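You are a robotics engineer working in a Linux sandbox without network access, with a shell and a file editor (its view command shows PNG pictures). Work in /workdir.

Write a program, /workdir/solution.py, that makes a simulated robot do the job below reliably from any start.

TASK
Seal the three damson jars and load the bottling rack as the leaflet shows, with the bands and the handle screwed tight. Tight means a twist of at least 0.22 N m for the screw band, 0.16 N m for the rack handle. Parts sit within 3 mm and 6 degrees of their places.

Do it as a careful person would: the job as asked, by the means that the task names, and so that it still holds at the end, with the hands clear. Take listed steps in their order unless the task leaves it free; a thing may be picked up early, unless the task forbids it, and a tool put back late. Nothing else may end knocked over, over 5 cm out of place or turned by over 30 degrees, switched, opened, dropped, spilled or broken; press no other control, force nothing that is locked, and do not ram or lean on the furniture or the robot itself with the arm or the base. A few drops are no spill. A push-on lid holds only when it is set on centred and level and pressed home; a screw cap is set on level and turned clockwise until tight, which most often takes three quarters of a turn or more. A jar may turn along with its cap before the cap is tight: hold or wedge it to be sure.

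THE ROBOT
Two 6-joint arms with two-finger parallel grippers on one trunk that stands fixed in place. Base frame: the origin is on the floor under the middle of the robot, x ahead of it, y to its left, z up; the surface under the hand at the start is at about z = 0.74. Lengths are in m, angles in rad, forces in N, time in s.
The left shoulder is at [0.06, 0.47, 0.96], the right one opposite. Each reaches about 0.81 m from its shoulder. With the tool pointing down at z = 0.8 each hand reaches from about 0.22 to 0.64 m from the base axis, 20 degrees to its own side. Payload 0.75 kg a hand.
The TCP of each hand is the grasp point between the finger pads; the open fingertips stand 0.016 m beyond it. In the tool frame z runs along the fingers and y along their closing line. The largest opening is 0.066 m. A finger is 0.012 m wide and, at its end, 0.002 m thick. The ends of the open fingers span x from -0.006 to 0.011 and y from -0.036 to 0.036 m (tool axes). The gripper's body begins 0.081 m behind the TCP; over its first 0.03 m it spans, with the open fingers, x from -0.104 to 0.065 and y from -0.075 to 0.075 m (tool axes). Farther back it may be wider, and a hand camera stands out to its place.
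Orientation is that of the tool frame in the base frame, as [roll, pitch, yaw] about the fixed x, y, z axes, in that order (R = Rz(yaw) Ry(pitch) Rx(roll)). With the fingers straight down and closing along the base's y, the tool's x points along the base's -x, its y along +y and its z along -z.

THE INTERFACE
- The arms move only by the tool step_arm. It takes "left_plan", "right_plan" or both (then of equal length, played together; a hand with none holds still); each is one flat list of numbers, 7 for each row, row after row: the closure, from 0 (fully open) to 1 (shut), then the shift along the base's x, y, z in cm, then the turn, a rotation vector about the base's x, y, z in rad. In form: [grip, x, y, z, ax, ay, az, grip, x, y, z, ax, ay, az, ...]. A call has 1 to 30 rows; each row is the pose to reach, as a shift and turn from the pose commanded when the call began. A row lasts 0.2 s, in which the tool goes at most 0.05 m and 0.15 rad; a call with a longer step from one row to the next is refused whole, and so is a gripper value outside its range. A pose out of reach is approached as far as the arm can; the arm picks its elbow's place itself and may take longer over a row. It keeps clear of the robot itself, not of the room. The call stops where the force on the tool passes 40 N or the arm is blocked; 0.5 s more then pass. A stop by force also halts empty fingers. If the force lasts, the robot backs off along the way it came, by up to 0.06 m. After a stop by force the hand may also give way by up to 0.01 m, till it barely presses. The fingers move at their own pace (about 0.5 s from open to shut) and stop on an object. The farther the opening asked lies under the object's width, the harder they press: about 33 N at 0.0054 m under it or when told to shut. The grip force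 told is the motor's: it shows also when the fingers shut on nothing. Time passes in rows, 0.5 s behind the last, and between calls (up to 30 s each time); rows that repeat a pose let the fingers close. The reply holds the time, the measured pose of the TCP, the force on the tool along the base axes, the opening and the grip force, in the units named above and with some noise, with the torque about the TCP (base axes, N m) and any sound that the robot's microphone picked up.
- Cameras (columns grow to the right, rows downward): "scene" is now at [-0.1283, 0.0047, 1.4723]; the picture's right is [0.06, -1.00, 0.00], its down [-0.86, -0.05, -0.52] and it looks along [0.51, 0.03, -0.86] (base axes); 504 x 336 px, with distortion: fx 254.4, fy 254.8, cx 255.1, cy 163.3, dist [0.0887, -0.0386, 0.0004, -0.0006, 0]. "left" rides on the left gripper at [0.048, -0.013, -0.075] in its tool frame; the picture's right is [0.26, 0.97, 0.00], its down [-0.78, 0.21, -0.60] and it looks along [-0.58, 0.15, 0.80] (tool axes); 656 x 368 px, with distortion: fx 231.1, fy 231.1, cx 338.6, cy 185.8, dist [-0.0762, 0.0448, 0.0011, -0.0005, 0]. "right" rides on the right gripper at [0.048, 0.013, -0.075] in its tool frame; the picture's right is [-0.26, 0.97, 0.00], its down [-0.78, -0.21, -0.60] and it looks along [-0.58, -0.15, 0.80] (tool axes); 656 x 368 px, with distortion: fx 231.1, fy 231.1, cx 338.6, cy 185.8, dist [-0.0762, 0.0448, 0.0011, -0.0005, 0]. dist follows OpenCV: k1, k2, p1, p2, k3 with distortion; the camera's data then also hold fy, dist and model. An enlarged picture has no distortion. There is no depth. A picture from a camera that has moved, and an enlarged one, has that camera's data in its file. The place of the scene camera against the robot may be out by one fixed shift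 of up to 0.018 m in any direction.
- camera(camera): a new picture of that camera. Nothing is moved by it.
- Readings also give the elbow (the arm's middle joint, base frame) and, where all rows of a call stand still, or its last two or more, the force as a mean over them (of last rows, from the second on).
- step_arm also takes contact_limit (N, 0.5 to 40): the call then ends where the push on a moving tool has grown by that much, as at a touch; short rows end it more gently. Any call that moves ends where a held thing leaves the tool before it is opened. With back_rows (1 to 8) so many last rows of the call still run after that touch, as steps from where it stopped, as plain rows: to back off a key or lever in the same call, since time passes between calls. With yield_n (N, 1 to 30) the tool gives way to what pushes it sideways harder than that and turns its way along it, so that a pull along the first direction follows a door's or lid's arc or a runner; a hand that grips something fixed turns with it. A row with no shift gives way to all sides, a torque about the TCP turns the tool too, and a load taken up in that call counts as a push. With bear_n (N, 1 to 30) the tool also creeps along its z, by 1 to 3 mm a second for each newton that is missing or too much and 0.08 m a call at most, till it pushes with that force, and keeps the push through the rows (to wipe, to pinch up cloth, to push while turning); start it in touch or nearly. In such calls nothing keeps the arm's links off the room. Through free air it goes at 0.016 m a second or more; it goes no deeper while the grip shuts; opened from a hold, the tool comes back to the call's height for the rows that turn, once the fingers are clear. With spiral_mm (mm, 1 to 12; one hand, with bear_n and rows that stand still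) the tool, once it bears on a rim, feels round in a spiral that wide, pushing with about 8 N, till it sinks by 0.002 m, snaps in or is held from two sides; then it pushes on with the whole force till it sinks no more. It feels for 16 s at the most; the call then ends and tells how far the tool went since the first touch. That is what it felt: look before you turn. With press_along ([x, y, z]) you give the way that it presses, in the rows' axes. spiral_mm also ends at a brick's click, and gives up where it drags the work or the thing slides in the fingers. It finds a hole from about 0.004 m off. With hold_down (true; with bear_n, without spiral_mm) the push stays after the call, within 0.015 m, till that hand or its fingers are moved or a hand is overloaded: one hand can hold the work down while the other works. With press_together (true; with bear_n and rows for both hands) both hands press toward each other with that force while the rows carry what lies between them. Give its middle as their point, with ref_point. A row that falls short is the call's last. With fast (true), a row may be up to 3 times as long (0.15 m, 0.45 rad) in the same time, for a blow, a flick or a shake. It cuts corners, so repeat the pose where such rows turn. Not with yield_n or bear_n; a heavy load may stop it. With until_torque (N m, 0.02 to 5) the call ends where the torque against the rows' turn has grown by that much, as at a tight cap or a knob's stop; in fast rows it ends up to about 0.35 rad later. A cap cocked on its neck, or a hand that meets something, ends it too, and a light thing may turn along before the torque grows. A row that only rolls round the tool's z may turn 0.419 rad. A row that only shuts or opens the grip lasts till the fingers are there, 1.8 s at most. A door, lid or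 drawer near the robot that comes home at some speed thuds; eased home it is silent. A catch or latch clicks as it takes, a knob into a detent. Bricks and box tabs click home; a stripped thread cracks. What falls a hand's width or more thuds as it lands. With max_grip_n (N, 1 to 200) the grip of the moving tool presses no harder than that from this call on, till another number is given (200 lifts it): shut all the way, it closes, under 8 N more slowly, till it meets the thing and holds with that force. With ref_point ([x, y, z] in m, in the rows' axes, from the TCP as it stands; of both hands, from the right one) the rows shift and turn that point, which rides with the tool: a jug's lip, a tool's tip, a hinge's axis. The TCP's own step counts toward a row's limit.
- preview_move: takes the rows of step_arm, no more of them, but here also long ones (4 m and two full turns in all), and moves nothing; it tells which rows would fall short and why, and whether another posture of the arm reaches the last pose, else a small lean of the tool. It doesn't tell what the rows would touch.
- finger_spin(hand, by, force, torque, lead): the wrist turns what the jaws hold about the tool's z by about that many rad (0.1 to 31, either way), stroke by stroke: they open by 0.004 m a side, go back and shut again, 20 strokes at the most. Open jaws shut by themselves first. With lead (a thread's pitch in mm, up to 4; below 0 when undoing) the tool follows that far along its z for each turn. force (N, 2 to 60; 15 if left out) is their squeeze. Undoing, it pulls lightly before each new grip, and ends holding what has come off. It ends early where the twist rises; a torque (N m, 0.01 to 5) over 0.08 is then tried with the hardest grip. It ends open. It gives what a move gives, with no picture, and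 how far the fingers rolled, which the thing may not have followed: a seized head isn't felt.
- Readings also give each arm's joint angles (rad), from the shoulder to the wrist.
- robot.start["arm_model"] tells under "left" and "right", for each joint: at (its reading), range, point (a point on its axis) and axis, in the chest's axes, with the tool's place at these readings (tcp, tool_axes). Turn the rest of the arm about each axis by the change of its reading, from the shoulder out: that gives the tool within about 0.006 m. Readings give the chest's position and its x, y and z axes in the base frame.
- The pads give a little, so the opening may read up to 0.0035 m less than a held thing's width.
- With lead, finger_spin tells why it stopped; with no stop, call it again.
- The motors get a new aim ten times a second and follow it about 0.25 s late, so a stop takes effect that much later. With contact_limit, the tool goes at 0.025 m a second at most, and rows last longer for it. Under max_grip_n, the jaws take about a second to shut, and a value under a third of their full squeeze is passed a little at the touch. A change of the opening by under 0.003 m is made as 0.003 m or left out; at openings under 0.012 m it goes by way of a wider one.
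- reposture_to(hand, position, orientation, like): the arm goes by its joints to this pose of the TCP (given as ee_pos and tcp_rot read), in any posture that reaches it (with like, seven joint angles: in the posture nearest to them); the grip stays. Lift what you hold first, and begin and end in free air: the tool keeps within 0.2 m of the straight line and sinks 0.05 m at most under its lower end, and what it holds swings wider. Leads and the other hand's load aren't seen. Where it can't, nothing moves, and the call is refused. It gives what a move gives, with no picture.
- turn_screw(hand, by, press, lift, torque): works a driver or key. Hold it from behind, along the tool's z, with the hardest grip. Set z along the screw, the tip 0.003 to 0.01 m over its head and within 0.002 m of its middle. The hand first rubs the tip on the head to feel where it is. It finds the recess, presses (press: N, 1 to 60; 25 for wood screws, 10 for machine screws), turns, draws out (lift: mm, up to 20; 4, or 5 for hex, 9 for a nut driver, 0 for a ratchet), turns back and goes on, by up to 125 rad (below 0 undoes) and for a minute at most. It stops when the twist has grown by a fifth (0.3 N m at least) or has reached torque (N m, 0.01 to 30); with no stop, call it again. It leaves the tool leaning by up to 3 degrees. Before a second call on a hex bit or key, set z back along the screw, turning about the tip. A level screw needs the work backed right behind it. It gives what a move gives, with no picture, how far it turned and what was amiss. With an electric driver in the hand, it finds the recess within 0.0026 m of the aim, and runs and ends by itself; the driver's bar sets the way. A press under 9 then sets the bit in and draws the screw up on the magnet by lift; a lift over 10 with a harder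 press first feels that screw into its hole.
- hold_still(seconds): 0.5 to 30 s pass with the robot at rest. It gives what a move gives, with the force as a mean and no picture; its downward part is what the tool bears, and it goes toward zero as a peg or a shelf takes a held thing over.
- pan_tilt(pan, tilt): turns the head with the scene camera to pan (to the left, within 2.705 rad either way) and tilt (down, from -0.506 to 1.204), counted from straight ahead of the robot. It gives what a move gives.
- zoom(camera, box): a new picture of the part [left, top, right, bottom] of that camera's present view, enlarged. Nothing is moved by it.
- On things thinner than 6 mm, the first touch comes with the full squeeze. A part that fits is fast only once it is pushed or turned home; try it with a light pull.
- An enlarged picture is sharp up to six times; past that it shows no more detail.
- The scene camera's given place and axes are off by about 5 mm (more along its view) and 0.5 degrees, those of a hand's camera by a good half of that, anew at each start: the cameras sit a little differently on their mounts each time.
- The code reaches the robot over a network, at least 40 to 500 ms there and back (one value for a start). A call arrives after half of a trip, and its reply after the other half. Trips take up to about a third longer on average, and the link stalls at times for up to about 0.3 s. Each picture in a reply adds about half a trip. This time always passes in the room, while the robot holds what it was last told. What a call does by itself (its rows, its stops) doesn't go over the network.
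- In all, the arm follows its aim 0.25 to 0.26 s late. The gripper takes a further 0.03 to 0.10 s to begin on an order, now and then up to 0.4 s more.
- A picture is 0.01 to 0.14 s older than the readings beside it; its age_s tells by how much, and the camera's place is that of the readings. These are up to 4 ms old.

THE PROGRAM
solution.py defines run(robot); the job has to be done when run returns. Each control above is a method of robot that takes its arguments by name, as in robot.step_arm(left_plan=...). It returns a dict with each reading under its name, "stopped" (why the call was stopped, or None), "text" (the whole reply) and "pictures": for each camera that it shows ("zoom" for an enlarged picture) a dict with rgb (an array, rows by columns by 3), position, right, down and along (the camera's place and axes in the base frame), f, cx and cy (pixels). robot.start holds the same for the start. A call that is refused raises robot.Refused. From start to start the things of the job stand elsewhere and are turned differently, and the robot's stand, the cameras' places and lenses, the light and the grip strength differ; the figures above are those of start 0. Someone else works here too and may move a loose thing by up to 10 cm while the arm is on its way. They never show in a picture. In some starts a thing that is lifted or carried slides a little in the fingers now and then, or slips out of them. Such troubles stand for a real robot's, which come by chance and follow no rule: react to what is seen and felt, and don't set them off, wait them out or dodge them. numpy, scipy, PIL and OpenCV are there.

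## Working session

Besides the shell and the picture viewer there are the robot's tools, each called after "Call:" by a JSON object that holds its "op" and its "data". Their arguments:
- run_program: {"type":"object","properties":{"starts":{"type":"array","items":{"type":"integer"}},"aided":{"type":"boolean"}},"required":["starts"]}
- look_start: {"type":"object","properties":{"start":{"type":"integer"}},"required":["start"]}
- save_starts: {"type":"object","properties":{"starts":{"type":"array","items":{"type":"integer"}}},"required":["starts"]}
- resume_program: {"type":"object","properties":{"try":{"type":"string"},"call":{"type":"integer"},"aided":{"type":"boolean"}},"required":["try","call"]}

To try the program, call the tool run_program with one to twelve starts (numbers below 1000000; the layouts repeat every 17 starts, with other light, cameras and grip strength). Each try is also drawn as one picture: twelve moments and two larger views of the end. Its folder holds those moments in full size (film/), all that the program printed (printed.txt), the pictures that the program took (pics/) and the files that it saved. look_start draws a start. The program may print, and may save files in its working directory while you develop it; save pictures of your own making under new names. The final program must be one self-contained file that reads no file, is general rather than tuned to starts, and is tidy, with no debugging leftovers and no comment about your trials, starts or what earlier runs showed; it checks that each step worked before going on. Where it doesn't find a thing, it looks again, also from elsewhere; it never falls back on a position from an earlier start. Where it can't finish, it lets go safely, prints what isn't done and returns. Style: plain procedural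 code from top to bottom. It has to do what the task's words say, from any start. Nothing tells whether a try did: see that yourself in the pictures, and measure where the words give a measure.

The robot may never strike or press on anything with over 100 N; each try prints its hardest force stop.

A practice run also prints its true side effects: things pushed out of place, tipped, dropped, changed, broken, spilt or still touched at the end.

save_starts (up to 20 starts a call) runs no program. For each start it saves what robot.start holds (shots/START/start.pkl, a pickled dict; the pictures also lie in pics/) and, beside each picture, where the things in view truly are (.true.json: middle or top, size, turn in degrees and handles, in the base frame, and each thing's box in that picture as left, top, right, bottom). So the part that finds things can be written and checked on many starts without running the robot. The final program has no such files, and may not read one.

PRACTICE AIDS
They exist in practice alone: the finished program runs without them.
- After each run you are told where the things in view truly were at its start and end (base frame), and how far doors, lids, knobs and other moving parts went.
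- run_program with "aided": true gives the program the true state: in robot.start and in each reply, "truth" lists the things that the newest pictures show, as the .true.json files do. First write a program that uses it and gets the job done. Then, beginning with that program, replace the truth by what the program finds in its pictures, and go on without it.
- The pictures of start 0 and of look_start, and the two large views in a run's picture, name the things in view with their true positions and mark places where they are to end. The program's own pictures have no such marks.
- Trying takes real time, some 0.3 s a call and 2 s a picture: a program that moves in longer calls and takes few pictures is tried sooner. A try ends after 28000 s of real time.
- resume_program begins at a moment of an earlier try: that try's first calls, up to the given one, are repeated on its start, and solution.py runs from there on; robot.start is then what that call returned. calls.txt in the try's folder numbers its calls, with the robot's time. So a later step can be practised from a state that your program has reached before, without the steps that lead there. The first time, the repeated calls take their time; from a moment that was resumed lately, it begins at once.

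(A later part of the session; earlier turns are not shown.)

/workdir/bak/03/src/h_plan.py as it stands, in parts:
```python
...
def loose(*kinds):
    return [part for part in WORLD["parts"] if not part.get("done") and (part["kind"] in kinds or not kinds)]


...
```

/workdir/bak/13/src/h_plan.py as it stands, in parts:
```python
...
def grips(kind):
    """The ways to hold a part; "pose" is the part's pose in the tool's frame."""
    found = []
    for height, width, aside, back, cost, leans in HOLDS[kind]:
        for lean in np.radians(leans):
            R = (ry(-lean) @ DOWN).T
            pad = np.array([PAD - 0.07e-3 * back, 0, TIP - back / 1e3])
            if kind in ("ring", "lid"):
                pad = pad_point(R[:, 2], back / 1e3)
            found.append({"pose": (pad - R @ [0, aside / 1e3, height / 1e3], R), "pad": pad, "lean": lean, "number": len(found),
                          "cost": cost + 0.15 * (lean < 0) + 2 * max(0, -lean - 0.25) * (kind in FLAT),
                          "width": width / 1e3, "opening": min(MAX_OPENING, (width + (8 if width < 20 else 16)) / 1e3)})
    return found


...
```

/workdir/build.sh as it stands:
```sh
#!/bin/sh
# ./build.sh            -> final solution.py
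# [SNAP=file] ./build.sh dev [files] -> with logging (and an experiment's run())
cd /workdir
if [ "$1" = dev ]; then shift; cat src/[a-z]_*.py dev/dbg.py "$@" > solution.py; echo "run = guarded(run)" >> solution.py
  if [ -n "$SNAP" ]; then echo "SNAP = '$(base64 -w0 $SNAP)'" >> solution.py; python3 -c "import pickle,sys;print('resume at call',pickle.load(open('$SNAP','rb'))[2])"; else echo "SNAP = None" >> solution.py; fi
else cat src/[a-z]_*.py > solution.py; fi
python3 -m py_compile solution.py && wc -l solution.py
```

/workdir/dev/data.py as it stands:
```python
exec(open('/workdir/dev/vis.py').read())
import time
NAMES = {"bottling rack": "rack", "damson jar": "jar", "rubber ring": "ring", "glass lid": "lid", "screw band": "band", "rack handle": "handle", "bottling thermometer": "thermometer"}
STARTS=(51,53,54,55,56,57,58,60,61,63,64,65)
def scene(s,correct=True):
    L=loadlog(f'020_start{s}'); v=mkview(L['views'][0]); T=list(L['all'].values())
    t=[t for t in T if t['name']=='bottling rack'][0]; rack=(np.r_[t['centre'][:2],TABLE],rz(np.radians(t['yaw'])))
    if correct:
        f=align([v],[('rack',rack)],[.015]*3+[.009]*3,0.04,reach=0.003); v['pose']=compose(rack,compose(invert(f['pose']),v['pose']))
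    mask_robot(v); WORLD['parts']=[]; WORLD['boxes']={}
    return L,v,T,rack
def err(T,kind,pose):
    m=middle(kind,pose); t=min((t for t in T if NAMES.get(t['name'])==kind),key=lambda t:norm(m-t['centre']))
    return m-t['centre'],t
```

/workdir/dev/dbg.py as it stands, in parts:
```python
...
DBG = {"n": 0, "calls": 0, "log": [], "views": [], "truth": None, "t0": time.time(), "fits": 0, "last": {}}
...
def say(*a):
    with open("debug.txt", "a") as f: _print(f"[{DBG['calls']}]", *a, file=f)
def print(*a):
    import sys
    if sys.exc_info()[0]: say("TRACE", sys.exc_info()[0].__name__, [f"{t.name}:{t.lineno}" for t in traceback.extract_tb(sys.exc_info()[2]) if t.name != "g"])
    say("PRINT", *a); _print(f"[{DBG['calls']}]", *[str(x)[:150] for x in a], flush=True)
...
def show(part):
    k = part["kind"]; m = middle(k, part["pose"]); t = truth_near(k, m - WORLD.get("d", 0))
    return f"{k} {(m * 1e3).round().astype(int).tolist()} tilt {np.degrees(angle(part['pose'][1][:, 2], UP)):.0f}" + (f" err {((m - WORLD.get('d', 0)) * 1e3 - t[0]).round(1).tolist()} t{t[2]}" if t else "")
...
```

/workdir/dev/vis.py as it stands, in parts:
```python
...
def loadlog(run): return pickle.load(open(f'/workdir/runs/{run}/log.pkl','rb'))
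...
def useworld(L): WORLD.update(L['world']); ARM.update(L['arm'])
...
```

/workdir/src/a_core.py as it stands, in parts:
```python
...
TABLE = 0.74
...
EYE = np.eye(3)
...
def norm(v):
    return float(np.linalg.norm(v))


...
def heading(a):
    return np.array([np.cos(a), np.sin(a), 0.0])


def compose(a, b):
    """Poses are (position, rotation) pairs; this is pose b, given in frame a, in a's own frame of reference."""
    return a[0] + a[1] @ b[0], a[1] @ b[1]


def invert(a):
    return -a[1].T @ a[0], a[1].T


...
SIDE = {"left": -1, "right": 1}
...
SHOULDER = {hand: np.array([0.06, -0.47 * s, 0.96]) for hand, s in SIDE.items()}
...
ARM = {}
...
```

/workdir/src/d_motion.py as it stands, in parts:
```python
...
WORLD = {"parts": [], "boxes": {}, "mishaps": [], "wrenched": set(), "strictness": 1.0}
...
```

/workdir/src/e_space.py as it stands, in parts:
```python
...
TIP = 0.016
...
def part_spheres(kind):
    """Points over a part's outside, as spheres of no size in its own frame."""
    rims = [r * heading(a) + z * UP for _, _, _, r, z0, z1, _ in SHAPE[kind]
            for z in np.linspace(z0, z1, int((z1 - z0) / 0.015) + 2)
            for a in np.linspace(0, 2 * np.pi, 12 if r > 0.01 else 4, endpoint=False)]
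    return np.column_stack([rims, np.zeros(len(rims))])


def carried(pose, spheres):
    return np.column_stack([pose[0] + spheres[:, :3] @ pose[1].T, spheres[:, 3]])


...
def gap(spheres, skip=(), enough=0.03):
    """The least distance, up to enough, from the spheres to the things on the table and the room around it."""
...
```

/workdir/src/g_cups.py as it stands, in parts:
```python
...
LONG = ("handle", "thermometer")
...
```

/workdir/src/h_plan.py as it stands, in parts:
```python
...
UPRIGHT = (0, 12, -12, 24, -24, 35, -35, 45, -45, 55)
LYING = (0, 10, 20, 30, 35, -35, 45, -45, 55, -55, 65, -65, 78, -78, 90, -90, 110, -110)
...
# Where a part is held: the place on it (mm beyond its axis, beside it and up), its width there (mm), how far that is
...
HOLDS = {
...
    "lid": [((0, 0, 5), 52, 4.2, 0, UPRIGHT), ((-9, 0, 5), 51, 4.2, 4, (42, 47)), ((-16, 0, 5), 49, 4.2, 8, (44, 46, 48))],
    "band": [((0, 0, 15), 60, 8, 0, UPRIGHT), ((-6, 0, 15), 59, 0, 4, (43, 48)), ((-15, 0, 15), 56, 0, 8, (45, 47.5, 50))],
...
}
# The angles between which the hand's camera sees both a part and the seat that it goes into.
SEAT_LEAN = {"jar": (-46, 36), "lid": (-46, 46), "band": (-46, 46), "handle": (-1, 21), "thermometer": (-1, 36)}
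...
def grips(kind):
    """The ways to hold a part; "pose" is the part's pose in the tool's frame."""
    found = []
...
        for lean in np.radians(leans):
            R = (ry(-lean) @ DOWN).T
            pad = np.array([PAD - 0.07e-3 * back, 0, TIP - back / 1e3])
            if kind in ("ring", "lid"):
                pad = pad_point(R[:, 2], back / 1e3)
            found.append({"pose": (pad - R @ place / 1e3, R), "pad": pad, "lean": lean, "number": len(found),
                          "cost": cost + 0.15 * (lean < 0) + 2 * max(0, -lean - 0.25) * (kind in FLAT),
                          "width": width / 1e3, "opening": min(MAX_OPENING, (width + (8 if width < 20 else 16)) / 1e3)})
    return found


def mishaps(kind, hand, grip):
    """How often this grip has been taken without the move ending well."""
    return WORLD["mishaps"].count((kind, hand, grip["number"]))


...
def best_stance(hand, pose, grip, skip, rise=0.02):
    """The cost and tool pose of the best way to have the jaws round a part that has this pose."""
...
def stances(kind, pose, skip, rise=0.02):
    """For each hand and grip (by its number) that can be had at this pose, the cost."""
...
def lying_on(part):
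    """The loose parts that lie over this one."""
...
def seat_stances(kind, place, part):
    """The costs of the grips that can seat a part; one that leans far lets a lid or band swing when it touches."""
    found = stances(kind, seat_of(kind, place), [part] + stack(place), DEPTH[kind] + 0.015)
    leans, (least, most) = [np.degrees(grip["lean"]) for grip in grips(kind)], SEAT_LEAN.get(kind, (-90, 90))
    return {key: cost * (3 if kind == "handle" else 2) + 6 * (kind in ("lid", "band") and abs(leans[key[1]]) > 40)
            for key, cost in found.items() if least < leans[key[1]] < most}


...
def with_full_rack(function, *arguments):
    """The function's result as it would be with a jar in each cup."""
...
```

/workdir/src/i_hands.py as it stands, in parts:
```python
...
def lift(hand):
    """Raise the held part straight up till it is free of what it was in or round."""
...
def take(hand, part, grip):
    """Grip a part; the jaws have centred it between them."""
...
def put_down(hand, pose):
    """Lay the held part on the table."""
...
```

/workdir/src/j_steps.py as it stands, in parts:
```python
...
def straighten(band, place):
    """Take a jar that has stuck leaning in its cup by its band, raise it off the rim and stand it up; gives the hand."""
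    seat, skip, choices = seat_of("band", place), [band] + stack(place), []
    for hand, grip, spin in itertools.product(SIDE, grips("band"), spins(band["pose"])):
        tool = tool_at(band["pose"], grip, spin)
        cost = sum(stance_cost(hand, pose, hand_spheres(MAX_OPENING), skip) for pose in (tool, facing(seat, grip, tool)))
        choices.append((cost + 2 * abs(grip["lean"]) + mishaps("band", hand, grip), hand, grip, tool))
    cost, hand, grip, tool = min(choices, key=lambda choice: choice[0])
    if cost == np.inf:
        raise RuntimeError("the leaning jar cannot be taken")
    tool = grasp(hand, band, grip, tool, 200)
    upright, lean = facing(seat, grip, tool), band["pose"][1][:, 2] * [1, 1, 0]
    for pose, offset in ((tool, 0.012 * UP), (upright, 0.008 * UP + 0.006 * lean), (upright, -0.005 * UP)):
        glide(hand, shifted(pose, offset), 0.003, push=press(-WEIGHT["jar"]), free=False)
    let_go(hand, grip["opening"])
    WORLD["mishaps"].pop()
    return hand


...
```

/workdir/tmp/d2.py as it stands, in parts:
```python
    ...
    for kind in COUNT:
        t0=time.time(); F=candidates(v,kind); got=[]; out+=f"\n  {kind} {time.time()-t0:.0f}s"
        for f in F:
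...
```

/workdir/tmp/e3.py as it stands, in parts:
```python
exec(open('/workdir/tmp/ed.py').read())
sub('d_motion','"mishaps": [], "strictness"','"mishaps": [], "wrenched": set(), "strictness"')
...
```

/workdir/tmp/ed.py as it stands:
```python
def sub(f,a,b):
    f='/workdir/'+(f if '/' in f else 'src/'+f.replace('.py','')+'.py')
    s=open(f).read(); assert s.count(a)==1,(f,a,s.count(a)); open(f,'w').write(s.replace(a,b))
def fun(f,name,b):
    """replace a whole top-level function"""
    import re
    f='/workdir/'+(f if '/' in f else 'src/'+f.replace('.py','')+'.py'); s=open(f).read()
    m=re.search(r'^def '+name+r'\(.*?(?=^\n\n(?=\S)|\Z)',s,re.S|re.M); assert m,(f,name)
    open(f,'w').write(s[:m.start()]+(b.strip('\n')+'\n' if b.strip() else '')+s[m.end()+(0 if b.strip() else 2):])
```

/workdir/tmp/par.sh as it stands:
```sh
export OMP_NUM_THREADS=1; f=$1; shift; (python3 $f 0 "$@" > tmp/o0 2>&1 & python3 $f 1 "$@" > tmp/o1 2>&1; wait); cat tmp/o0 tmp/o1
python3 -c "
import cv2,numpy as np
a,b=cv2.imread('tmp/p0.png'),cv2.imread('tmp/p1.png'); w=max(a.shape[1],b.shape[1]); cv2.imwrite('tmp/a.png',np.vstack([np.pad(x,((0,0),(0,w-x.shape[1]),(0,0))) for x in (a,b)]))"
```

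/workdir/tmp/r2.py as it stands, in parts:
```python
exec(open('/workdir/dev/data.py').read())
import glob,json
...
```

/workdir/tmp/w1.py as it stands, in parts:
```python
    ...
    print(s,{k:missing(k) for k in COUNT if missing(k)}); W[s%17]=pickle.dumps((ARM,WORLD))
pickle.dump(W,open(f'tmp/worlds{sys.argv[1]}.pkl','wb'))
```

```bash
cd /workdir && python3 - <<'EOF'
exec(open('/workdir/tmp/ed.py').read())
import re
s=open('src/h_plan.py').read()
a=s.index('# Where a part is held'); b=s.index('# The angles between which the hand')
new='''FETCHING_COST = 4  # grips that cost this much are with the very fingertips, and only fetch a part from far out
# Where a part is held: the place on it (mm before its axis, beside it and up), its width there (mm), how far that is
# behind the fingertips (mm), a cost, and the angles (degrees) between the tool and the part's axis.
HOLDS = {
    "jar": [((0, 0, 79), 53, 7, 0, UPRIGHT), ((0, 0, 75), 53, -2, 4, (55,)), ((0, 0, 72), 53, -11, 8, (56,))],
    "ring": [((0, 23.5, 1.2), 5, 4.4, 0, UPRIGHT), ((0, -23.5, 1.2), 5, 4.4, 0, UPRIGHT)],
    "lid": [((0, 0, 5), 52, 4.2, 0, UPRIGHT), ((9, 0, 5), 51, 4.2, 4, (42, 47)), ((16, 0, 5), 49, 4.2, 8, (44, 46, 48))],
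    "band": [((0, 0, 15), 60, 8, 0, UPRIGHT), ((6, 0, 15), 59, 0, 4, (43, 48)), ((15, 0, 15), 56, 0, 8, (45, 47.5, 50))],
    "handle": [((0, 0, 117), 34, 7, 0, LYING), ((0, 0, 83), 16, 4, 1, (70, -70, 90, -90, 110, -110))],
    "thermometer": [((0, 0, 91.5), 42, 7, 0, LYING), ((0, 0, 66), 5.5, 5, 1, (70, -70, 90, -90, 110, -110, 128, -128, 136, -136)),
                    ((0, 0, 45), 5.5, 6, 1, (150, -150, 165, -165))],
}
'''
open('src/h_plan.py','w').write(s[:a].rstrip('\n')+'\n'+new+s[b:])
sub('h_plan','for height, width, aside, back, cost, leans in HOLDS[kind]:','for place, width, back, cost, leans in HOLDS[kind]:')
sub('h_plan','(pad - R @ [0, aside / 1e3, height / 1e3], R)','(pad - R @ place / 1e3, R)')
s=open('src/h_plan.py').read()
s=s.replace("(mm before its axis, beside it and up)","(mm beyond its axis, beside it and up)").replace("((9, 0, 5)","((-9, 0, 5)").replace("((16, 0, 5)","((-16, 0, 5)").replace("((6, 0, 15)","((-6, 0, 15)").replace("((15, 0, 15)","((-15, 0, 15)")
open('src/h_plan.py','w').write(s)
EOF
cat > tmp/r4.py <<'EOF'
exec(open('/workdir/dev/vis.py').read())
for run in ('044_start14','044_start0','044_start3','044_start8'):
  L=loadlog(run); useworld(L); WORLD.update(parts=[],boxes={})
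  for kind in ('band','lid'):
    for hand in SIDE:
        out=f'{run} {kind} {hand:5s} '
        for d in np.arange(0.70,0.772,0.003):
            pose=(np.r_[(SHOULDER[hand]+d*heading(SIDE[hand]*0.6))[:2],TABLE],EYE)
            c=[g['cost'] for g in grips(kind) if g['lean']>0.5 and best_stance(hand,pose,g,[])[1] is not None]
            out+=str(int(min(c))) if c else '.'
        print(out)
L=loadlog('044_start14'); useworld(L)
part=loose('band')[0]; print(stances('band',part['pose'],[part]))
for k in ('lid','band'):
  for g in grips(k)[10:]:
    P=invert(g['pose']); print(k,np.degrees(g['lean']).round(),[(compose(P,(np.array([x,0,TIP]),EYE))[0]*1e3).round(1) for x in (-.0026,.0071)])
EOF
python3 tmp/r4.py
```

```text
044_start14 band left  0000000044444888.........
044_start14 band right 0000000444444888.........
044_start14 lid left  000000044888.............
044_start14 lid right 000000444888.............
044_start0 band left  00000000444448888........
044_start0 band right 0000000444444888.........
044_start0 lid left  0000000044488............
044_start0 lid right 000000444488.............
044_start3 band left  000000444444888..........
044_start3 band right 0000000444448888.........
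044_start3 lid left  000000444488.............
044_start3 lid right 000000444888.............
044_start8 band left  0000000444444888.........
044_start8 band right 0000000444444888.........
044_start8 lid left  000000044448.............
044_start8 lid right 0000000444488............
{}
lid 42.0 [array([-1. ,  0. ,  7.3]), array([-8.2,  0. ,  0.8])]
lid 47.0 [array([-0.5,  0. ,  7.9]), array([-7.2,  0. ,  0.8])]
lid 44.0 [array([-7.8,  0. ,  7.5]), array([-14.8,   0. ,   0.8])]
lid 46.0 [array([-7.6,  0. ,  7.8]), array([-14.4,   0. ,   0.8])]
lid 48.0 [array([-7.4,  0. ,  8. ]), array([-13.9,   0. ,   0.8])]
band 43.0 [array([-2.4,  0. , 18.3]), array([-9.5,  0. , 11.7])]
band 48.0 [array([-2.7,  0. , 18.6]), array([-9.2,  0. , 11.4])]
band 45.0 [array([-11.5,   0. ,  18.5]), array([-18.4,   0. ,  11.6])]
band 48.0 [array([-11.7,   0. ,  18.6]), array([-18.2,   0. ,  11.5])]
band 50.0 [array([-11.9,   0. ,  18.8]), array([-18.1,   0. ,  11.3])]
```

```bash
cd /workdir && python3 - <<'EOF'
exec(open('/workdir/tmp/ed.py').read())
s=open('src/h_plan.py').read()
a=s.index('    "lid": [((0, 0, 5)'); b=s.index('    "handle": [((0, 0, 117)')
s=s[:a]+'''    "lid": [((0, 0, 5), 52, 4.2, 0, UPRIGHT), ((-13, 0, 5), 51, 4.2, 4, (42, 45, 48)), ((-22, 0, 5), 46, 4.2, 8, (44, 46, 48))],
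    "band": [((0, 0, 15), 60, 8, 0, UPRIGHT), ((-9, 0, 15), 59, 0, 4, (43, 46, 49)), ((-20, 0, 15), 52, 0, 8, (45, 47.5, 50))],
'''+s[b:]
open('src/h_plan.py','w').write(s)
sub('h_plan','''    leans, (least, most) = [np.degrees(grip["lean"]) for grip in grips(kind)], SEAT_LEAN.get(kind, (-90, 90))
''','''    leans = {n: np.degrees(grip["lean"]) for n, grip in enumerate(grips(kind)) if grip["cost"] < FETCHING_COST}
    least, most = SEAT_LEAN.get(kind, (-90, 90))
''')
sub('h_plan','if least < leans[key[1]] < most}','if key[1] in leans and least < leans[key[1]] < most}')
sub('j_steps','choices.append((cost + 2 * abs(grip["lean"]) + mishaps("band", hand, grip), hand, grip, tool))','choices.append((cost + grip["cost"] + 2 * abs(grip["lean"]) + mishaps("band", hand, grip), hand, grip, tool))')
EOF
grep -n 'grips(' src/*.py | cut -c1-150
cat > dev/drill3.py <<'EOF'
def far_plan(kind):
    out = []
    spots = [np.array([x, y, TABLE]) for x in np.arange(0.58, 0.72, 0.006) for y in np.arange(-0.14, 0.14, 0.02)]
    spots = [(min(norm((p - SHOULDER[h])[:2]) for h in SIDE), p) for p in spots]
    for part in loose(kind):
        if lying_on(part): continue
        starts = {k: c for k, c in stances(kind, part["pose"], [part]).items() if grips(kind)[k[1]]["cost"] >= 8}
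        for d, p in sorted([s for s in spots if 0.726 < s[0] < 0.756], key=lambda s: -s[0]):
            if gap(carried((p, EYE), part_spheres(kind)), [part]) < 0.012: continue
            for key in sorted(starts, key=starts.get):
                if with_full_rack(best_stance, key[0], (p, EYE), grips(kind)[key[1]], [part])[1] is not None: return part, key, (p, EYE), d
_take_stock3 = take_stock
def take_stock(kind, wary):
    _take_stock3(kind, wary)
    for k in ("band", "lid"):
        if k not in DBG.setdefault("drilled", []):
            DBG["drilled"].append(k); plan = far_plan(k)
            print("DRILL", k, plan and (plan[1], plan[2][0] * 1e3, round(plan[3], 3)))
            if plan:
                part, (hand, n), pose, d = plan
                take(hand, part, grips(k)[n]); lift(hand); put_down(hand, pose); WORLD["mishaps"].pop(); say("PUT FAR", show(part))
def slack(kind): return []
_load3 = load
def load(kind):
    if kind not in LONG: _load3(kind)
EOF
cat > tmp/r5.py <<'EOF'
exec(open('/workdir/dev/data.py').read())
src=open('dev/drill3.py').read(); exec(src[:src.index('_take_stock3')])
W=pickle.load(open(f'tmp/worlds{sys.argv[1]}.pkl','rb'))
for l,b in W.items():
    a,w=pickle.loads(b); ARM.update(a); WORLD.clear(); WORLD.update(w,mishaps=[]); t0=time.time(); out=f'L{l}'
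    for k in ('band','lid'):
        p=far_plan(k)
        if p: out+=f' {k} {p[1]} {p[3]:.3f}'; p[0]['pose']=p[2]
    print(out,f'{time.time()-t0:.0f}s',flush=True)
EOF
sh tmp/par.sh tmp/r5.py 2>&1 | head -20; python3 tmp/r4.py | head -8
```

```text
src/h_plan.py:35:def grips(kind):
src/h_plan.py:116:            for number, grip in enumerate(grips(kind)):
src/h_plan.py:199:    leans = {n: np.degrees(grip["lean"]) for n, grip in enumerate(grips(kind)) if grip["cost"] < FETCHING_COST}
src/h_plan.py:211:                                         for n, grip in enumerate(grips(part["kind"]))})
src/j_steps.py:123:    for hand, grip, spin in itertools.product(SIDE, grips("jar"), spins(jar["pose"])):
src/j_steps.py:145:    for hand, grip, spin in itertools.product(SIDE, grips("band"), spins(band["pose"])):
src/j_steps.py:243:        found = [(hand, grip, best_stroke(hand, pose, grip, skip, bend)) for hand in SIDE for grip in grips(kind)
src/k_main.py:25:    take(hand, part, grips(part["kind"])[number])
L0 band ('left', 13) 0.728 lid ('right', 13) 0.736 1s
L3 band ('left', 13) 0.745 lid ('right', 13) 0.742 1s
L5 band ('left', 15) 0.730 2s
L7 band ('left', 14) 0.751 2s
L10 lid ('right', 14) 0.745 2s
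L13 band ('right', 13) 0.740 1s
L2 band ('left', 13) 0.735 2s
L4 lid ('right', 14) 0.745 2s
L6 lid ('right', 14) 0.744 3s
L9 band ('left', 14) 0.751 lid ('right', 14) 0.745 2s
L12 2s
L14 band ('left', 13) 0.740 lid ('right', 14) 0.744 2s
044_start14 band left  00000000444444888........
044_start14 band right 000000044444448888.......
044_start14 lid left  00000004444888...........
044_start14 lid right 00000044444888...........
044_start0 band left  0000000044444448888......
044_start0 band right 000000044444448888.......
044_start0 lid left  000000004444888..........
044_start0 lid right 00000044444888...........
```

```bash
cd /workdir && ./build.sh dev dev/drill3.py
```

```text
2627 solution.py
```

Call:
{"op": "run_program", "data": {"starts": [3,9,14,0], "aided": true}}

```text
start 3: the program ran to its end; ended at 1394 s after 769 calls; force stops 0; side effects: none; picture: runs/045_start3/film.png
truly, at the start (base frame, m): bottling rack middle [0.497, 0.093, 0.757], turned -91.0 degrees; damson jar middle [0.426, 0.261, 0.786], turned 64.0 degrees; rubber ring middle [0.499, -0.113, 0.759], turned -81.0 degrees; glass lid middle [0.414, -0.112, 0.745], turned -163.0 degrees; damson jar middle [0.616, 0.269, 0.786], turned 88.0 degrees; rubber ring middle [0.513, -0.197, 0.759], turned -81.0 degrees; glass lid middle [0.371, -0.207, 0.745], turned 165.0 degrees; damson jar middle [0.541, 0.559, 0.786], turned -156.0 degrees; rubber ring middle [0.525, -0.283, 0.759], turned -86.0 degrees; glass lid middle [0.359, -0.293, 0.745], turned -27.0 degrees; bottling thermometer middle [0.556, 0.085, 0.793], turned -138.0 degrees; screw band middle [0.394, 0.515, 0.751], turned 92.0 degrees; screw band middle [0.696, 0.484, 0.751], turned 11.0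 degrees; screw band middle [0.373, 0.393, 0.751], turned -65.0 degrees; rack handle middle [0.438, -0.334, 0.756], turned 19.0 degrees; ring rest middle [0.513, -0.197, 0.749], turned -81.0 degrees
truly, at the end (base frame, m): bottling rack middle [0.497, 0.093, 0.757], turned -91.0 degrees; damson jar middle [0.466, 0.151, 0.79], turned 66.0 degrees; glass lid middle [0.565, 0.091, 0.836], turned -153.0 degrees; damson jar middle [0.564, 0.091, 0.79], turned 70.0 degrees; glass lid middle [0.464, 0.036, 0.836], turned -75.0 degrees; damson jar middle [0.464, 0.036, 0.79], turned -171.0 degrees; glass lid middle [0.466, 0.151, 0.836], turned -55.0 degrees; bottling thermometer middle [0.493, 0.405, 0.753], turned 128.0 degrees; screw band middle [0.466, 0.151, 0.836], turned 148.0 degrees; screw band middle [0.464, 0.036, 0.836], turned -34.0 degrees; screw band middle [0.564, 0.091, 0.836], turned 11.0 degrees; rack handle middle [0.438, -0.334, 0.756], turned 19.0 degrees
[98] DRILL band None
[98] DRILL lid (('right', 13), array([628.,   0., 740.]), 0.737)
[110] Trying again: the jaws have missed the lid.
[277] Trying again: the left arm was stopped: stopped in row 8 (left hand): the held thing left the tool; the commanded pose is now the measured one.
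[405] Trying again: the ring is not seen in its place.
[466] Trying again: the left arm was stopped: stopped in row 4 (left hand): the held thing left the tool; the commanded pose is now the measured one.
[500] Trying again: the right arm was stopped: stopped in row 9 (right hand): the held thing left the tool; the commanded pose is now the measured one.
[767] The rack is loaded. Twists felt (N m): .
[769] done jjjbbblrlrrl t 1393.5 real 1079 cpu 184 pictures 123

start 9: the program ran to its end; ended at 1208 s after 649 calls; force stops 0; side effects: none; picture: runs/045_start9/film.png
truly, at the start (base frame, m): bottling rack middle [0.449, 0.02, 0.757], turned -91.0 degrees; damson jar middle [0.553, 0.204, 0.786], turned -48.0 degrees; rubber ring middle [0.482, -0.229, 0.759], turned -88.0 degrees; glass lid middle [0.302, -0.362, 0.745], turned 124.0 degrees; damson jar middle [0.438, 0.334, 0.786], turned -65.0 degrees; rubber ring middle [0.484, -0.314, 0.759], turned -88.0 degrees; glass lid middle [0.724, -0.266, 0.745], turned -39.0 degrees; damson jar middle [0.351, 0.179, 0.786], turned -90.0 degrees; rubber ring middle [0.513, -0.385, 0.765], turned -77.0 degrees; glass lid middle [0.328, -0.246, 0.745], turned 34.0 degrees; bottling thermometer middle [0.436, -0.407, 0.793], turned 43.0 degrees; screw band middle [0.56, 0.339, 0.751], turned 72.0 degrees; screw band middle [0.491, 0.477, 0.751], turned -109.0 degrees; screw band middle [0.44, 0.187, 0.751], turned -121.0 degrees; rack handle middle [0.559, -0.397, 0.756], turned -155.0 degrees; ring rest middle [0.484, -0.314, 0.749], turned -88.0 degrees
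truly, at the end (base frame, m): bottling rack middle [0.449, 0.02, 0.757], turned -91.0 degrees; damson jar middle [0.516, 0.02, 0.79], turned -21.0 degrees; glass lid middle [0.418, -0.036, 0.836], turned 35.0 degrees; damson jar middle [0.417, -0.036, 0.79], turned -23.0 degrees; glass lid middle [0.418, 0.079, 0.836], turned 16.0 degrees; damson jar middle [0.418, 0.078, 0.79], turned -59.0 degrees; glass lid middle [0.516, 0.02, 0.836], turned 99.0 degrees; bottling thermometer middle [0.436, -0.407, 0.793], turned 43.0 degrees; screw band middle [0.417, -0.036, 0.836], turned 133.0 degrees; screw band middle [0.516, 0.02, 0.836], turned -63.0 degrees; screw band middle [0.418, 0.079, 0.836], turned -101.0 degrees; rack handle middle [0.558, -0.397, 0.756], turned -155.0 degrees; ring rest middle [0.484, -0.314, 0.749], turned -88.0 degrees
[102] DRILL band (('left', 14), array([688.,  60., 740.]), 0.75)
[113] Trying again: the jaws have missed the band.
[137] DRILL lid (('right', 14), array([664., -40., 740.]), 0.741)
[147] Trying again: the jaws have missed the lid.
[647] The rack is loaded. Twists felt (N m): .
[649] done jjjbbllrrrbl t 1207.6 real 979 cpu 132 pictures 104

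start 14: the program ran to its end; ended at 1064 s after 563 calls; force stops 0; side effects: none; picture: runs/045_start14/film.png
truly, at the start (base frame, m): bottling rack middle [0.466, 0.039, 0.757], turned -83.0 degrees; damson jar middle [0.312, 0.31, 0.786], turned -163.0 degrees; rubber ring middle [0.511, -0.185, 0.767], turned -85.0 degrees; glass lid middle [0.322, -0.19, 0.745], turned -115.0 degrees; damson jar middle [0.632, 0.32, 0.786], turned 24.0 degrees; rubber ring middle [0.462, -0.274, 0.759], turned -93.0 degrees; glass lid middle [0.575, -0.37, 0.745], turned 40.0 degrees; damson jar middle [0.462, 0.231, 0.786], turned 89.0 degrees; rubber ring middle [0.458, -0.359, 0.759], turned -93.0 degrees; glass lid middle [0.337, -0.322, 0.745], turned -119.0 degrees; bottling thermometer middle [0.533, -0.189, 0.789], turned 29.0 degrees; screw band middle [0.504, 0.53, 0.751], turned -128.0 degrees; screw band middle [0.398, 0.427, 0.751], turned -173.0 degrees; screw band middle [0.648, 0.063, 0.751], turned 153.0 degrees; rack handle middle [0.316, -0.296, 0.756], turned -69.0 degrees; ring rest middle [0.462, -0.274, 0.749], turned -93.0 degrees
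truly, at the end (base frame, m): bottling rack middle [0.466, 0.039, 0.757], turned -83.0 degrees; damson jar middle [0.441, -0.022, 0.79], turned 94.0 degrees; glass lid middle [0.427, 0.091, 0.836], turned 1.0 degrees; damson jar middle [0.532, 0.047, 0.79], turned -6.0 degrees; glass lid middle [0.44, -0.021, 0.836], turned 70.0 degrees; damson jar middle [0.427, 0.091, 0.79], turned 59.0 degrees; glass lid middle [0.531, 0.047, 0.836], turned 149.0 degrees; bottling thermometer middle [0.533, -0.189, 0.789], turned 29.0 degrees; screw band middle [0.427, 0.091, 0.836], turned 98.0 degrees; screw band middle [0.441, -0.022, 0.836], turned 22.0 degrees; screw band middle [0.532, 0.047, 0.836], turned 8.0 degrees; rack handle middle [0.358, -0.196, 0.756], turned 6.0 degrees; ring rest middle [0.462, -0.274, 0.749], turned -93.0 degrees
[101] DRILL band (('left', 15), array([658.,  40., 740.]), 0.737)
[111] Trying again: the jaws have missed the band.
[136] DRILL lid (('right', 14), array([646., -20., 740.]), 0.739)
[147] Trying again: the jaws have missed the lid.
[561] The rack is loaded. Twists felt (N m): .
[563] done jjjbbllrrrbl t 1064.3 real 820 cpu 138 pictures 100

start 0: the program ran to its end; ended at 983 s after 550 calls; force stops 0; side effects: none; picture: runs/045_start0/film.png
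truly, at the start (base frame, m): bottling rack middle [0.381, 0.033, 0.757], turned -87.0 degrees; damson jar middle [0.3, 0.225, 0.786], turned -71.0 degrees; rubber ring middle [0.44, -0.219, 0.759], turned -88.0 degrees; glass lid middle [0.327, -0.197, 0.745], turned 22.0 degrees; damson jar middle [0.549, -0.091, 0.786], turned -30.0 degrees; rubber ring middle [0.444, -0.304, 0.759], turned -88.0 degrees; glass lid middle [0.308, -0.326, 0.745], turned -113.0 degrees; damson jar middle [0.463, 0.206, 0.786], turned 41.0 degrees; rubber ring middle [0.446, -0.389, 0.759], turned -88.0 degrees; glass lid middle [0.637, -0.36, 0.745], turned 142.0 degrees; bottling thermometer middle [0.285, -0.191, 0.757], turned 74.0 degrees; screw band middle [0.449, 0.353, 0.751], turned -97.0 degrees; screw band middle [0.578, 0.275, 0.751], turned 77.0 degrees; screw band middle [0.578, 0.089, 0.751], turned -175.0 degrees; rack handle middle [0.362, -0.271, 0.756], turned 177.0 degrees; ring rest middle [0.443, -0.304, 0.749], turned -88.0 degrees
truly, at the end (base frame, m): bottling rack middle [0.381, 0.033, 0.757], turned -87.0 degrees; damson jar middle [0.346, 0.088, 0.79], turned -70.0 degrees; rubber ring middle [0.351, -0.028, 0.829], turned -102.0 degrees; glass lid middle [0.447, 0.036, 0.836], turned -66.0 degrees; damson jar middle [0.351, -0.027, 0.79], turned 4.0 degrees; rubber ring middle [0.447, 0.036, 0.829], turned -151.0 degrees; glass lid middle [0.351, -0.027, 0.836], turned 142.0 degrees; damson jar middle [0.448, 0.036, 0.79], turned 80.0 degrees; rubber ring middle [0.346, 0.089, 0.829], turned 31.0 degrees; glass lid middle [0.346, 0.089, 0.836], turned 178.0 degrees; bottling thermometer middle [0.473, -0.12, 0.752], turned -92.0 degrees; screw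 band middle [0.346, 0.088, 0.836], turned -111.0 degrees; screw band middle [0.351, -0.027, 0.836], turned 39.0 degrees; screw band middle [0.448, 0.036, 0.836], turned 170.0 degrees; rack handle middle [0.362, -0.271, 0.756], turned 177.0 degrees; ring rest middle [0.443, -0.304, 0.749], turned -88.0 degrees
[106] DRILL band (('left', 13), array([622.,   0., 740.]), 0.733)
[117] Trying again: the jaws have missed the band.
[144] DRILL lid (('right', 14), array([ 712., -120.,  740.]), 0.74)
[156] Trying again: the jaws have missed the lid.
[548] The rack is loaded. Twists felt (N m): .
[550] done jjbbllrrrbjl t 983.1 real 771 cpu 143 pictures 96
```

```bash
cd /workdir && cat > tmp/r6.py <<'EOF'
import pickle,sys,re
for s in (3,9,14,0):
    L=pickle.load(open(f'runs/045_start{s}/log.pkl','rb')); T=open(f'runs/045_start{s}/debug.txt').read().split('\n')
    for i,l in enumerate(T):
        if 'PRINT Trying again: the jaws have missed' in l:
            n=int(l[1:l.index(']')]); e=[x for x in L['log'] if x['n']==n][0]; h='left' if 'left_plan' in e['args'] else 'right'
            print(s,l[:60],'w',e['r'][h+'_gripper_width'],'F',e['r'][h+'_grasp_force']); print('    ',[x[:120] for x in T[i-3:i-1]])
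            kind=l.split()[-1][:-1]
            for x in T[i:i+30]:
                if 'inspect' in x and kind in x or 'GONE' in x: print('      ',x[:150])
EOF
python3 tmp/r6.py
```

```text
3 [110] PRINT Trying again: the jaws have missed the lid. w 0.0 F 23.0
     ['[103]   fit v21 lid good 0.83 n 224 motion [  2.4  -1.    0.6  -4.2 -14.9   0. ] at [ 412.2 -114.2  745.1]', '[105]   fit v22 lid good 0.86 n 324 motion [ 0.1 -0.4  0.6 -1.3 -7.2  0. ] at [ 412.3 -114.6  745.7]']
       [130] GONE lid [412, -115, 746] tilt 1 err [-12.7, 5.8, 0.7] t0
       [134]   inspect v24 lid True [0.66, 0.68] lid [425, -120, 745] tilt 1 err [-0.3, 0.4, -0.3] t0
9 [113] PRINT Trying again: the jaws have missed the band. w 0.0 F 25.6
     ['[106]   fit v23 band good 0.80 n 305 motion [ 1.7 -1.9  1.8  2.9  0.8 -0. ] at [567.  332.5 753.4]', '[108]   fit v24 band good 0.72 n 328 motion [-0.2  0.5  0.4  7.1 -0.7 -0. ] at [566.8 333.  753.9]']
       [133] GONE band [567, 333, 754] tilt 1 err [1.4, 33.0, 2.9] t0
       [137]   inspect v26 band True [0.36, 0.36] band [568, 299, 755] tilt 2 err [2.7, -1.4, 4.4] t0
9 [147] PRINT Trying again: the jaws have missed the lid. w 0.0 F 5.2
     ['[141]   fit v28 lid good 0.94 n 221 motion [-1.2  1.9  1.1 16.8 13.8 -0. ] at [ 326.7 -248.6  745.6]', '[143]   fit v29 lid good 0.94 n 323 motion [ 0.4 -0.5  0.5  3.1  1.9 -0.1] at [ 327.1 -249.2  746.1]']
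       [166] GONE lid [327, -249, 746] tilt 2 err [6.7, -14.1, 1.1] t0
       [170]   inspect v31 lid True [0.67, 0.67] lid [318, -233, 746] tilt 5 err [-2.1, 2.1, 1.1] t0
14 [111] PRINT Trying again: the jaws have missed the band. w 0.0 F 25.6
     ['[105]   fit v23 band good 0.76 n 248 motion [ 2.2 -3.1  1.3 -4.9 -3.9  0. ] at [640.7  64.3 753.1]', '[107]   fit v24 band good 0.60 n 327 motion [-0.8  0.8  0.7  6.3  8.9 -0. ] at [640.   65.2 753.7]']
       [131] GONE band [640, 65, 754] tilt 0 err [-9.2, 13.1, 2.7] t0
       [136]   inspect v26 band True [0.44, 0.41] band [649, 54, 753] tilt 3 err [-0.0, 2.2, 2.3] t0
14 [147] PRINT Trying again: the jaws have missed the lid. w 0.0 F 0.0
     ['[141]   fit v28 lid good 0.85 n 222 motion [  0.7  -1.7   1.3 -12.2  -8.8   0. ] at [ 315.7 -189.2  745.8]', '[143]   fit v29 lid good 0.91 n 325 motion [-0.1  0.4  0.3 -4.3 -2.8  0. ] at [ 315.6 -188.7  746.1]']
       [167] GONE lid [316, -189, 746] tilt 1 err [-4.5, 9.2, 1.1] t0
       [171]   inspect v31 lid True [0.95, 0.95] lid [322, -199, 746] tilt 0 err [1.8, -0.7, 1.2] t0
0 [117] PRINT Trying again: the jaws have missed the band. w 0.0 F 25.1
     ['[110]   fit v21 band good 0.84 n 288 motion [ 1.3 -2.   0.8  0.5 -1.5 -0. ] at [446.4 351.6 752.4]', '[112]   fit v22 band good 0.87 n 337 motion [ 0.2  0.1  0.2  5.  -3.4 -0. ] at [446.6 351.8 752.6]']
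       [140] GONE band [447, 352, 753] tilt 0 err [19.5, 32.5, 1.6] t0
       [144]   inspect v24 band True [0.5, 0.52] band [427, 318, 752] tilt 4 err [0.1, -0.8, 1.2] t0
0 [156] PRINT Trying again: the jaws have missed the lid. w 0.0 F 5.5
     ['[149]   fit v26 lid good 0.94 n 222 motion [-2.2  1.4 -2.3 17.7 -4.1 -0. ] at [ 633.8 -358.8  742.2]', '[151]   fit v27 lid good 0.99 n 323 motion [-0.1 -0.2  0.   5.3 -2.3 -0. ] at [ 633.6 -359.   742.2]']
       [179] GONE jar [541, -91, 786] tilt 0 err [-4.7, 1.0, -0.0] t0
       [179] GONE lid [634, -359, 742] tilt 1 err [-7.4, -9.3, -2.8] t0
       [188]   inspect v31 lid True [0.71, 0.71] lid [640, -347, 743] tilt 0 err [-1.0, 2.6, -2.1] t0
```

```bash
cd /workdir && python3 - <<'EOF'
exec(open('/workdir/tmp/ed.py').read())
s=open('src/h_plan.py').read()
a=s.index('    "lid": [((0, 0, 5)'); b=s.index('    "handle": [((0, 0, 117)')
s=s[:a]+'''    "lid": [((0, 0, 5), 52, 4.2, 0, UPRIGHT), ((-10, 0, 5), 52, 4.2, 4, (42, 45, 48)), ((-16, 0, 5), 50, 4.2, 8, (44, 46, 48))],
    "band": [((0, 0, 15), 60, 8, 0, UPRIGHT), ((-6, 0, 15), 59, 0, 4, (43, 46, 49)), ((-13, 0, 15), 57, 0, 8, (45, 47.5, 50))],
'''+s[b:]
open('src/h_plan.py','w').write(s)
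s=open('dev/drill3.py').read()
s=s.replace('0.726 < s[0]','0.718 < s[0]')
s=s[:s.index('def slack')]+'''def slack(kind): return []
_load3 = load
def load(kind):
    if kind not in LONG: _load3(kind)
'''
open('dev/drill3.py','w').write(s)
EOF
python3 tmp/r4.py | head -8; sh tmp/par.sh tmp/r5.py 2>&1 | head -12;  ./build.sh dev dev/drill3.py
```

```text
044_start14 band left  000000004444488..........
044_start14 band right 000000044444488..........
044_start14 lid left  000000044488.............
044_start14 lid right 000000444488.............
044_start0 band left  0000000044444488.........
044_start0 band right 000000044444488..........
044_start0 lid left  0000000044488............
044_start0 lid right 000000444488.............
L0 band ('left', 13) 0.728 lid ('right', 13) 0.736 1s
L3 band ('left', 14) 0.745 lid ('right', 13) 0.733 1s
L5 band ('left', 14) 0.724 lid ('right', 13) 0.720 2s
L7 band ('left', 14) 0.747 2s
L10 lid ('right', 14) 0.739 2s
L13 band ('right', 13) 0.719 1s
L2 band ('left', 13) 0.735 2s
L4 lid ('right', 14) 0.739 2s
L6 lid ('right', 14) 0.737 3s
L9 band ('left', 15) 0.746 lid ('right', 14) 0.739 1s
L12 2s
L14 band ('left', 13) 0.740 lid ('right', 14) 0.737 2s
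2627 solution.py
```

Call:
{"op": "run_program", "data": {"starts": [9,14,0,10], "aided": true}}

```text
start 9: the program ran to its end; ended at 1184 s after 729 calls; force stops 0; side effects: none; picture: runs/046_start9/film.png
truly, at the start (base frame, m): bottling rack middle [0.449, 0.02, 0.757], turned -91.0 degrees; damson jar middle [0.553, 0.204, 0.786], turned -48.0 degrees; rubber ring middle [0.482, -0.229, 0.759], turned -88.0 degrees; glass lid middle [0.302, -0.362, 0.745], turned 124.0 degrees; damson jar middle [0.438, 0.334, 0.786], turned -65.0 degrees; rubber ring middle [0.484, -0.314, 0.759], turned -88.0 degrees; glass lid middle [0.724, -0.266, 0.745], turned -39.0 degrees; damson jar middle [0.351, 0.179, 0.786], turned -90.0 degrees; rubber ring middle [0.513, -0.385, 0.765], turned -77.0 degrees; glass lid middle [0.328, -0.246, 0.745], turned 34.0 degrees; bottling thermometer middle [0.436, -0.407, 0.793], turned 43.0 degrees; screw band middle [0.56, 0.339, 0.751], turned 72.0 degrees; screw band middle [0.491, 0.477, 0.751], turned -109.0 degrees; screw band middle [0.44, 0.187, 0.751], turned -121.0 degrees; rack handle middle [0.559, -0.397, 0.756], turned -155.0 degrees; ring rest middle [0.484, -0.314, 0.749], turned -88.0 degrees
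truly, at the end (base frame, m): bottling rack middle [0.449, 0.02, 0.757], turned -91.0 degrees; damson jar middle [0.515, 0.02, 0.79], turned -35.0 degrees; glass lid middle [0.515, 0.02, 0.836], turned 34.0 degrees; damson jar middle [0.415, -0.037, 0.79], turned -17.0 degrees; glass lid middle [0.416, -0.037, 0.836], turned 65.0 degrees; damson jar middle [0.418, 0.077, 0.79], turned -72.0 degrees; rubber ring middle [0.514, 0.02, 0.829], turned 120.0 degrees; glass lid middle [0.418, 0.078, 0.836], turned -52.0 degrees; bottling thermometer middle [0.436, -0.407, 0.793], turned 43.0 degrees; screw band middle [0.698, 0.027, 0.751], turned 135.0 degrees; screw band middle [0.415, -0.037, 0.836], turned -78.0 degrees; screw band middle [0.418, 0.077, 0.836], turned -103.0 degrees; rack handle middle [0.559, -0.397, 0.756], turned -155.0 degrees; ring rest middle [0.484, -0.314, 0.749], turned -88.0 degrees
[102] DRILL band (('left', 15), array([664.,  40., 740.]), 0.741)
[124] DRILL lid (('right', 14), array([670., -60., 740.]), 0.735)
[129] Trying again: the lid is not where it was.
[163] Trying again: the jaws have missed the band.
[567] Trying again: the band cannot be reached.
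[585] Trying again: the band cannot be reached.
[601] Trying again: the band cannot be reached.
[617] Trying again: the band cannot be reached.
[633] Trying again: the band cannot be reached.
[649] Trying again: the band cannot be reached.
[665] Trying again: the band cannot be reached.
[681] Trying again: the band cannot be reached.
[697] Trying again: the band cannot be reached.
[713] Trying again: the band cannot be reached.
[729] Giving up: the band cannot be reached. Not done: band, handle, thermometer.
[729] done jjjbbllrrrl t None real 1179 cpu 183 pictures 108

start 14: the program ran to its end; ended at 1124 s after 606 calls; force stops 0; side effects: none; picture: runs/046_start14/film.png
truly, at the start (base frame, m): bottling rack middle [0.466, 0.039, 0.757], turned -83.0 degrees; damson jar middle [0.312, 0.31, 0.786], turned -163.0 degrees; rubber ring middle [0.511, -0.185, 0.767], turned -85.0 degrees; glass lid middle [0.322, -0.19, 0.745], turned -115.0 degrees; damson jar middle [0.632, 0.32, 0.786], turned 24.0 degrees; rubber ring middle [0.462, -0.274, 0.759], turned -93.0 degrees; glass lid middle [0.575, -0.37, 0.745], turned 40.0 degrees; damson jar middle [0.462, 0.231, 0.786], turned 89.0 degrees; rubber ring middle [0.458, -0.359, 0.759], turned -93.0 degrees; glass lid middle [0.337, -0.322, 0.745], turned -119.0 degrees; bottling thermometer middle [0.533, -0.189, 0.789], turned 29.0 degrees; screw band middle [0.504, 0.53, 0.751], turned -128.0 degrees; screw band middle [0.398, 0.427, 0.751], turned -173.0 degrees; screw band middle [0.648, 0.063, 0.751], turned 153.0 degrees; rack handle middle [0.316, -0.296, 0.756], turned -69.0 degrees; ring rest middle [0.462, -0.274, 0.749], turned -93.0 degrees
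truly, at the end (base frame, m): bottling rack middle [0.466, 0.039, 0.757], turned -83.0 degrees; damson jar middle [0.442, -0.023, 0.79], turned 92.0 degrees; glass lid middle [0.426, 0.09, 0.836], turned -8.0 degrees; damson jar middle [0.531, 0.048, 0.79], turned -9.0 degrees; glass lid middle [0.442, -0.023, 0.836], turned 70.0 degrees; damson jar middle [0.427, 0.09, 0.79], turned 59.0 degrees; glass lid middle [0.531, 0.048, 0.836], turned 149.0 degrees; bottling thermometer middle [0.534, -0.189, 0.789], turned 29.0 degrees; screw band middle [0.427, 0.09, 0.836], turned 97.0 degrees; screw band middle [0.531, 0.047, 0.836], turned -69.0 degrees; screw band middle [0.442, -0.023, 0.836], turned -29.0 degrees; rack handle middle [0.36, -0.195, 0.756], turned 6.0 degrees; ring rest middle [0.462, -0.274, 0.749], turned -93.0 degrees
[101] DRILL band (('left', 14), array([658.,  60., 740.]), 0.725)
[111] Trying again: the jaws have missed the band.
[136] DRILL lid (('right', 15), array([640., -40., 740.]), 0.722)
[147] Trying again: the jaws have missed the lid.
[490] Trying again: the band is not where it was.
[604] The rack is loaded. Twists felt (N m): .
[606] done jjjbbllrrrlb t 1124.2 real 1056 cpu 161 pictures 105

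start 0: the program ran to its end; ended at 1033 s after 564 calls; force stops 0; side effects: none; picture: runs/046_start0/film.png
truly, at the start (base frame, m): bottling rack middle [0.381, 0.033, 0.757], turned -87.0 degrees; damson jar middle [0.3, 0.225, 0.786], turned -71.0 degrees; rubber ring middle [0.44, -0.219, 0.759], turned -88.0 degrees; glass lid middle [0.327, -0.197, 0.745], turned 22.0 degrees; damson jar middle [0.549, -0.091, 0.786], turned -30.0 degrees; rubber ring middle [0.444, -0.304, 0.759], turned -88.0 degrees; glass lid middle [0.308, -0.326, 0.745], turned -113.0 degrees; damson jar middle [0.463, 0.206, 0.786], turned 41.0 degrees; rubber ring middle [0.446, -0.389, 0.759], turned -88.0 degrees; glass lid middle [0.637, -0.36, 0.745], turned 142.0 degrees; bottling thermometer middle [0.285, -0.191, 0.757], turned 74.0 degrees; screw band middle [0.449, 0.353, 0.751], turned -97.0 degrees; screw band middle [0.578, 0.275, 0.751], turned 77.0 degrees; screw band middle [0.578, 0.089, 0.751], turned -175.0 degrees; rack handle middle [0.362, -0.271, 0.756], turned 177.0 degrees; ring rest middle [0.443, -0.304, 0.749], turned -88.0 degrees
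truly, at the end (base frame, m): bottling rack middle [0.381, 0.033, 0.757], turned -87.0 degrees; damson jar middle [0.345, 0.09, 0.79], turned -68.0 degrees; rubber ring middle [0.352, -0.026, 0.829], turned -103.0 degrees; glass lid middle [0.447, 0.037, 0.836], turned -66.0 degrees; damson jar middle [0.352, -0.026, 0.79], turned -13.0 degrees; rubber ring middle [0.346, 0.09, 0.829], turned -150.0 degrees; glass lid middle [0.351, -0.027, 0.836], turned 140.0 degrees; damson jar middle [0.447, 0.037, 0.79], turned 88.0 degrees; rubber ring middle [0.447, 0.037, 0.829], turned 29.0 degrees; glass lid middle [0.346, 0.09, 0.836], turned -124.0 degrees; bottling thermometer middle [0.475, -0.115, 0.752], turned -92.0 degrees; screw band middle [0.345, 0.09, 0.836], turned -123.0 degrees; screw band middle [0.352, -0.026, 0.836], turned 37.0 degrees; screw band middle [0.447, 0.037, 0.836], turned 170.0 degrees; rack handle middle [0.362, -0.271, 0.756], turned 177.0 degrees; ring rest middle [0.443, -0.304, 0.749], turned -88.0 degrees
[106] DRILL band (('left', 13), array([616.,   0., 740.]), 0.728)
[126] DRILL lid (('right', 14), array([ 706., -120.,  740.]), 0.735)
[138] Trying again: the jaws have missed the lid.
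[201] Trying again: the jar is not where it was.
[562] The rack is loaded. Twists felt (N m): .
[564] done jjbbbllrrrlj t 1033.1 real 947 cpu 161 pictures 100

start 10: the program ran to its end; ended at 966 s after 481 calls; force stops 0; side effects: none; picture: runs/046_start10/film.png
truly, at the start (base frame, m): bottling rack middle [0.351, 0.141, 0.757], turned -91.0 degrees; damson jar middle [0.27, 0.305, 0.786], turned -128.0 degrees; rubber ring middle [0.355, -0.051, 0.759], turned -90.0 degrees; glass lid middle [0.261, -0.078, 0.745], turned -132.0 degrees; damson jar middle [0.538, 0.171, 0.786], turned 25.0 degrees; rubber ring middle [0.354, -0.136, 0.759], turned -90.0 degrees; glass lid middle [0.65, -0.128, 0.745], turned -58.0 degrees; damson jar middle [0.285, 0.456, 0.786], turned -89.0 degrees; rubber ring middle [0.354, -0.221, 0.759], turned -90.0 degrees; glass lid middle [0.312, -0.379, 0.745], turned -99.0 degrees; bottling thermometer middle [0.563, 0.061, 0.762], turned -155.0 degrees; screw band middle [0.26, 0.585, 0.751], turned -161.0 degrees; screw band middle [0.39, 0.507, 0.751], turned -36.0 degrees; screw band middle [0.4, 0.364, 0.751], turned -74.0 degrees; rack handle middle [0.43, -0.265, 0.756], turned 163.0 degrees; ring rest middle [0.354, -0.136, 0.749], turned -90.0 degrees
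truly, at the end (base frame, m): bottling rack middle [0.352, 0.141, 0.757], turned -91.0 degrees; damson jar middle [0.32, 0.198, 0.79], turned -128.0 degrees; rubber ring middle [0.418, 0.138, 0.829], turned -33.0 degrees; glass lid middle [0.321, 0.198, 0.836], turned 4.0 degrees; damson jar middle [0.418, 0.139, 0.79], turned 10.0 degrees; rubber ring middle [0.32, 0.198, 0.829], turned 39.0 degrees; glass lid middle [0.419, 0.139, 0.836], turned -22.0 degrees; damson jar middle [0.319, 0.083, 0.79], turned -158.0 degrees; rubber ring middle [0.32, 0.083, 0.829], turned 62.0 degrees; glass lid middle [0.32, 0.083, 0.836], turned 47.0 degrees; bottling thermometer middle [0.563, 0.061, 0.762], turned -155.0 degrees; screw band middle [0.418, 0.14, 0.836], turned -12.0 degrees; screw band middle [0.319, 0.083, 0.836], turned -80.0 degrees; screw band middle [0.32, 0.198, 0.836], turned -103.0 degrees; rack handle middle [0.43, -0.265, 0.756], turned 163.0 degrees
[100] DRILL band None
[100] DRILL lid (('right', 15), array([670., -60., 740.]), 0.735)
[110] Trying again: the jaws have missed the lid.
[479] The rack is loaded. Twists felt (N m): .
[481] done jjjbbbllrrrl t 966.0 real 817 cpu 119 pictures 83
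```

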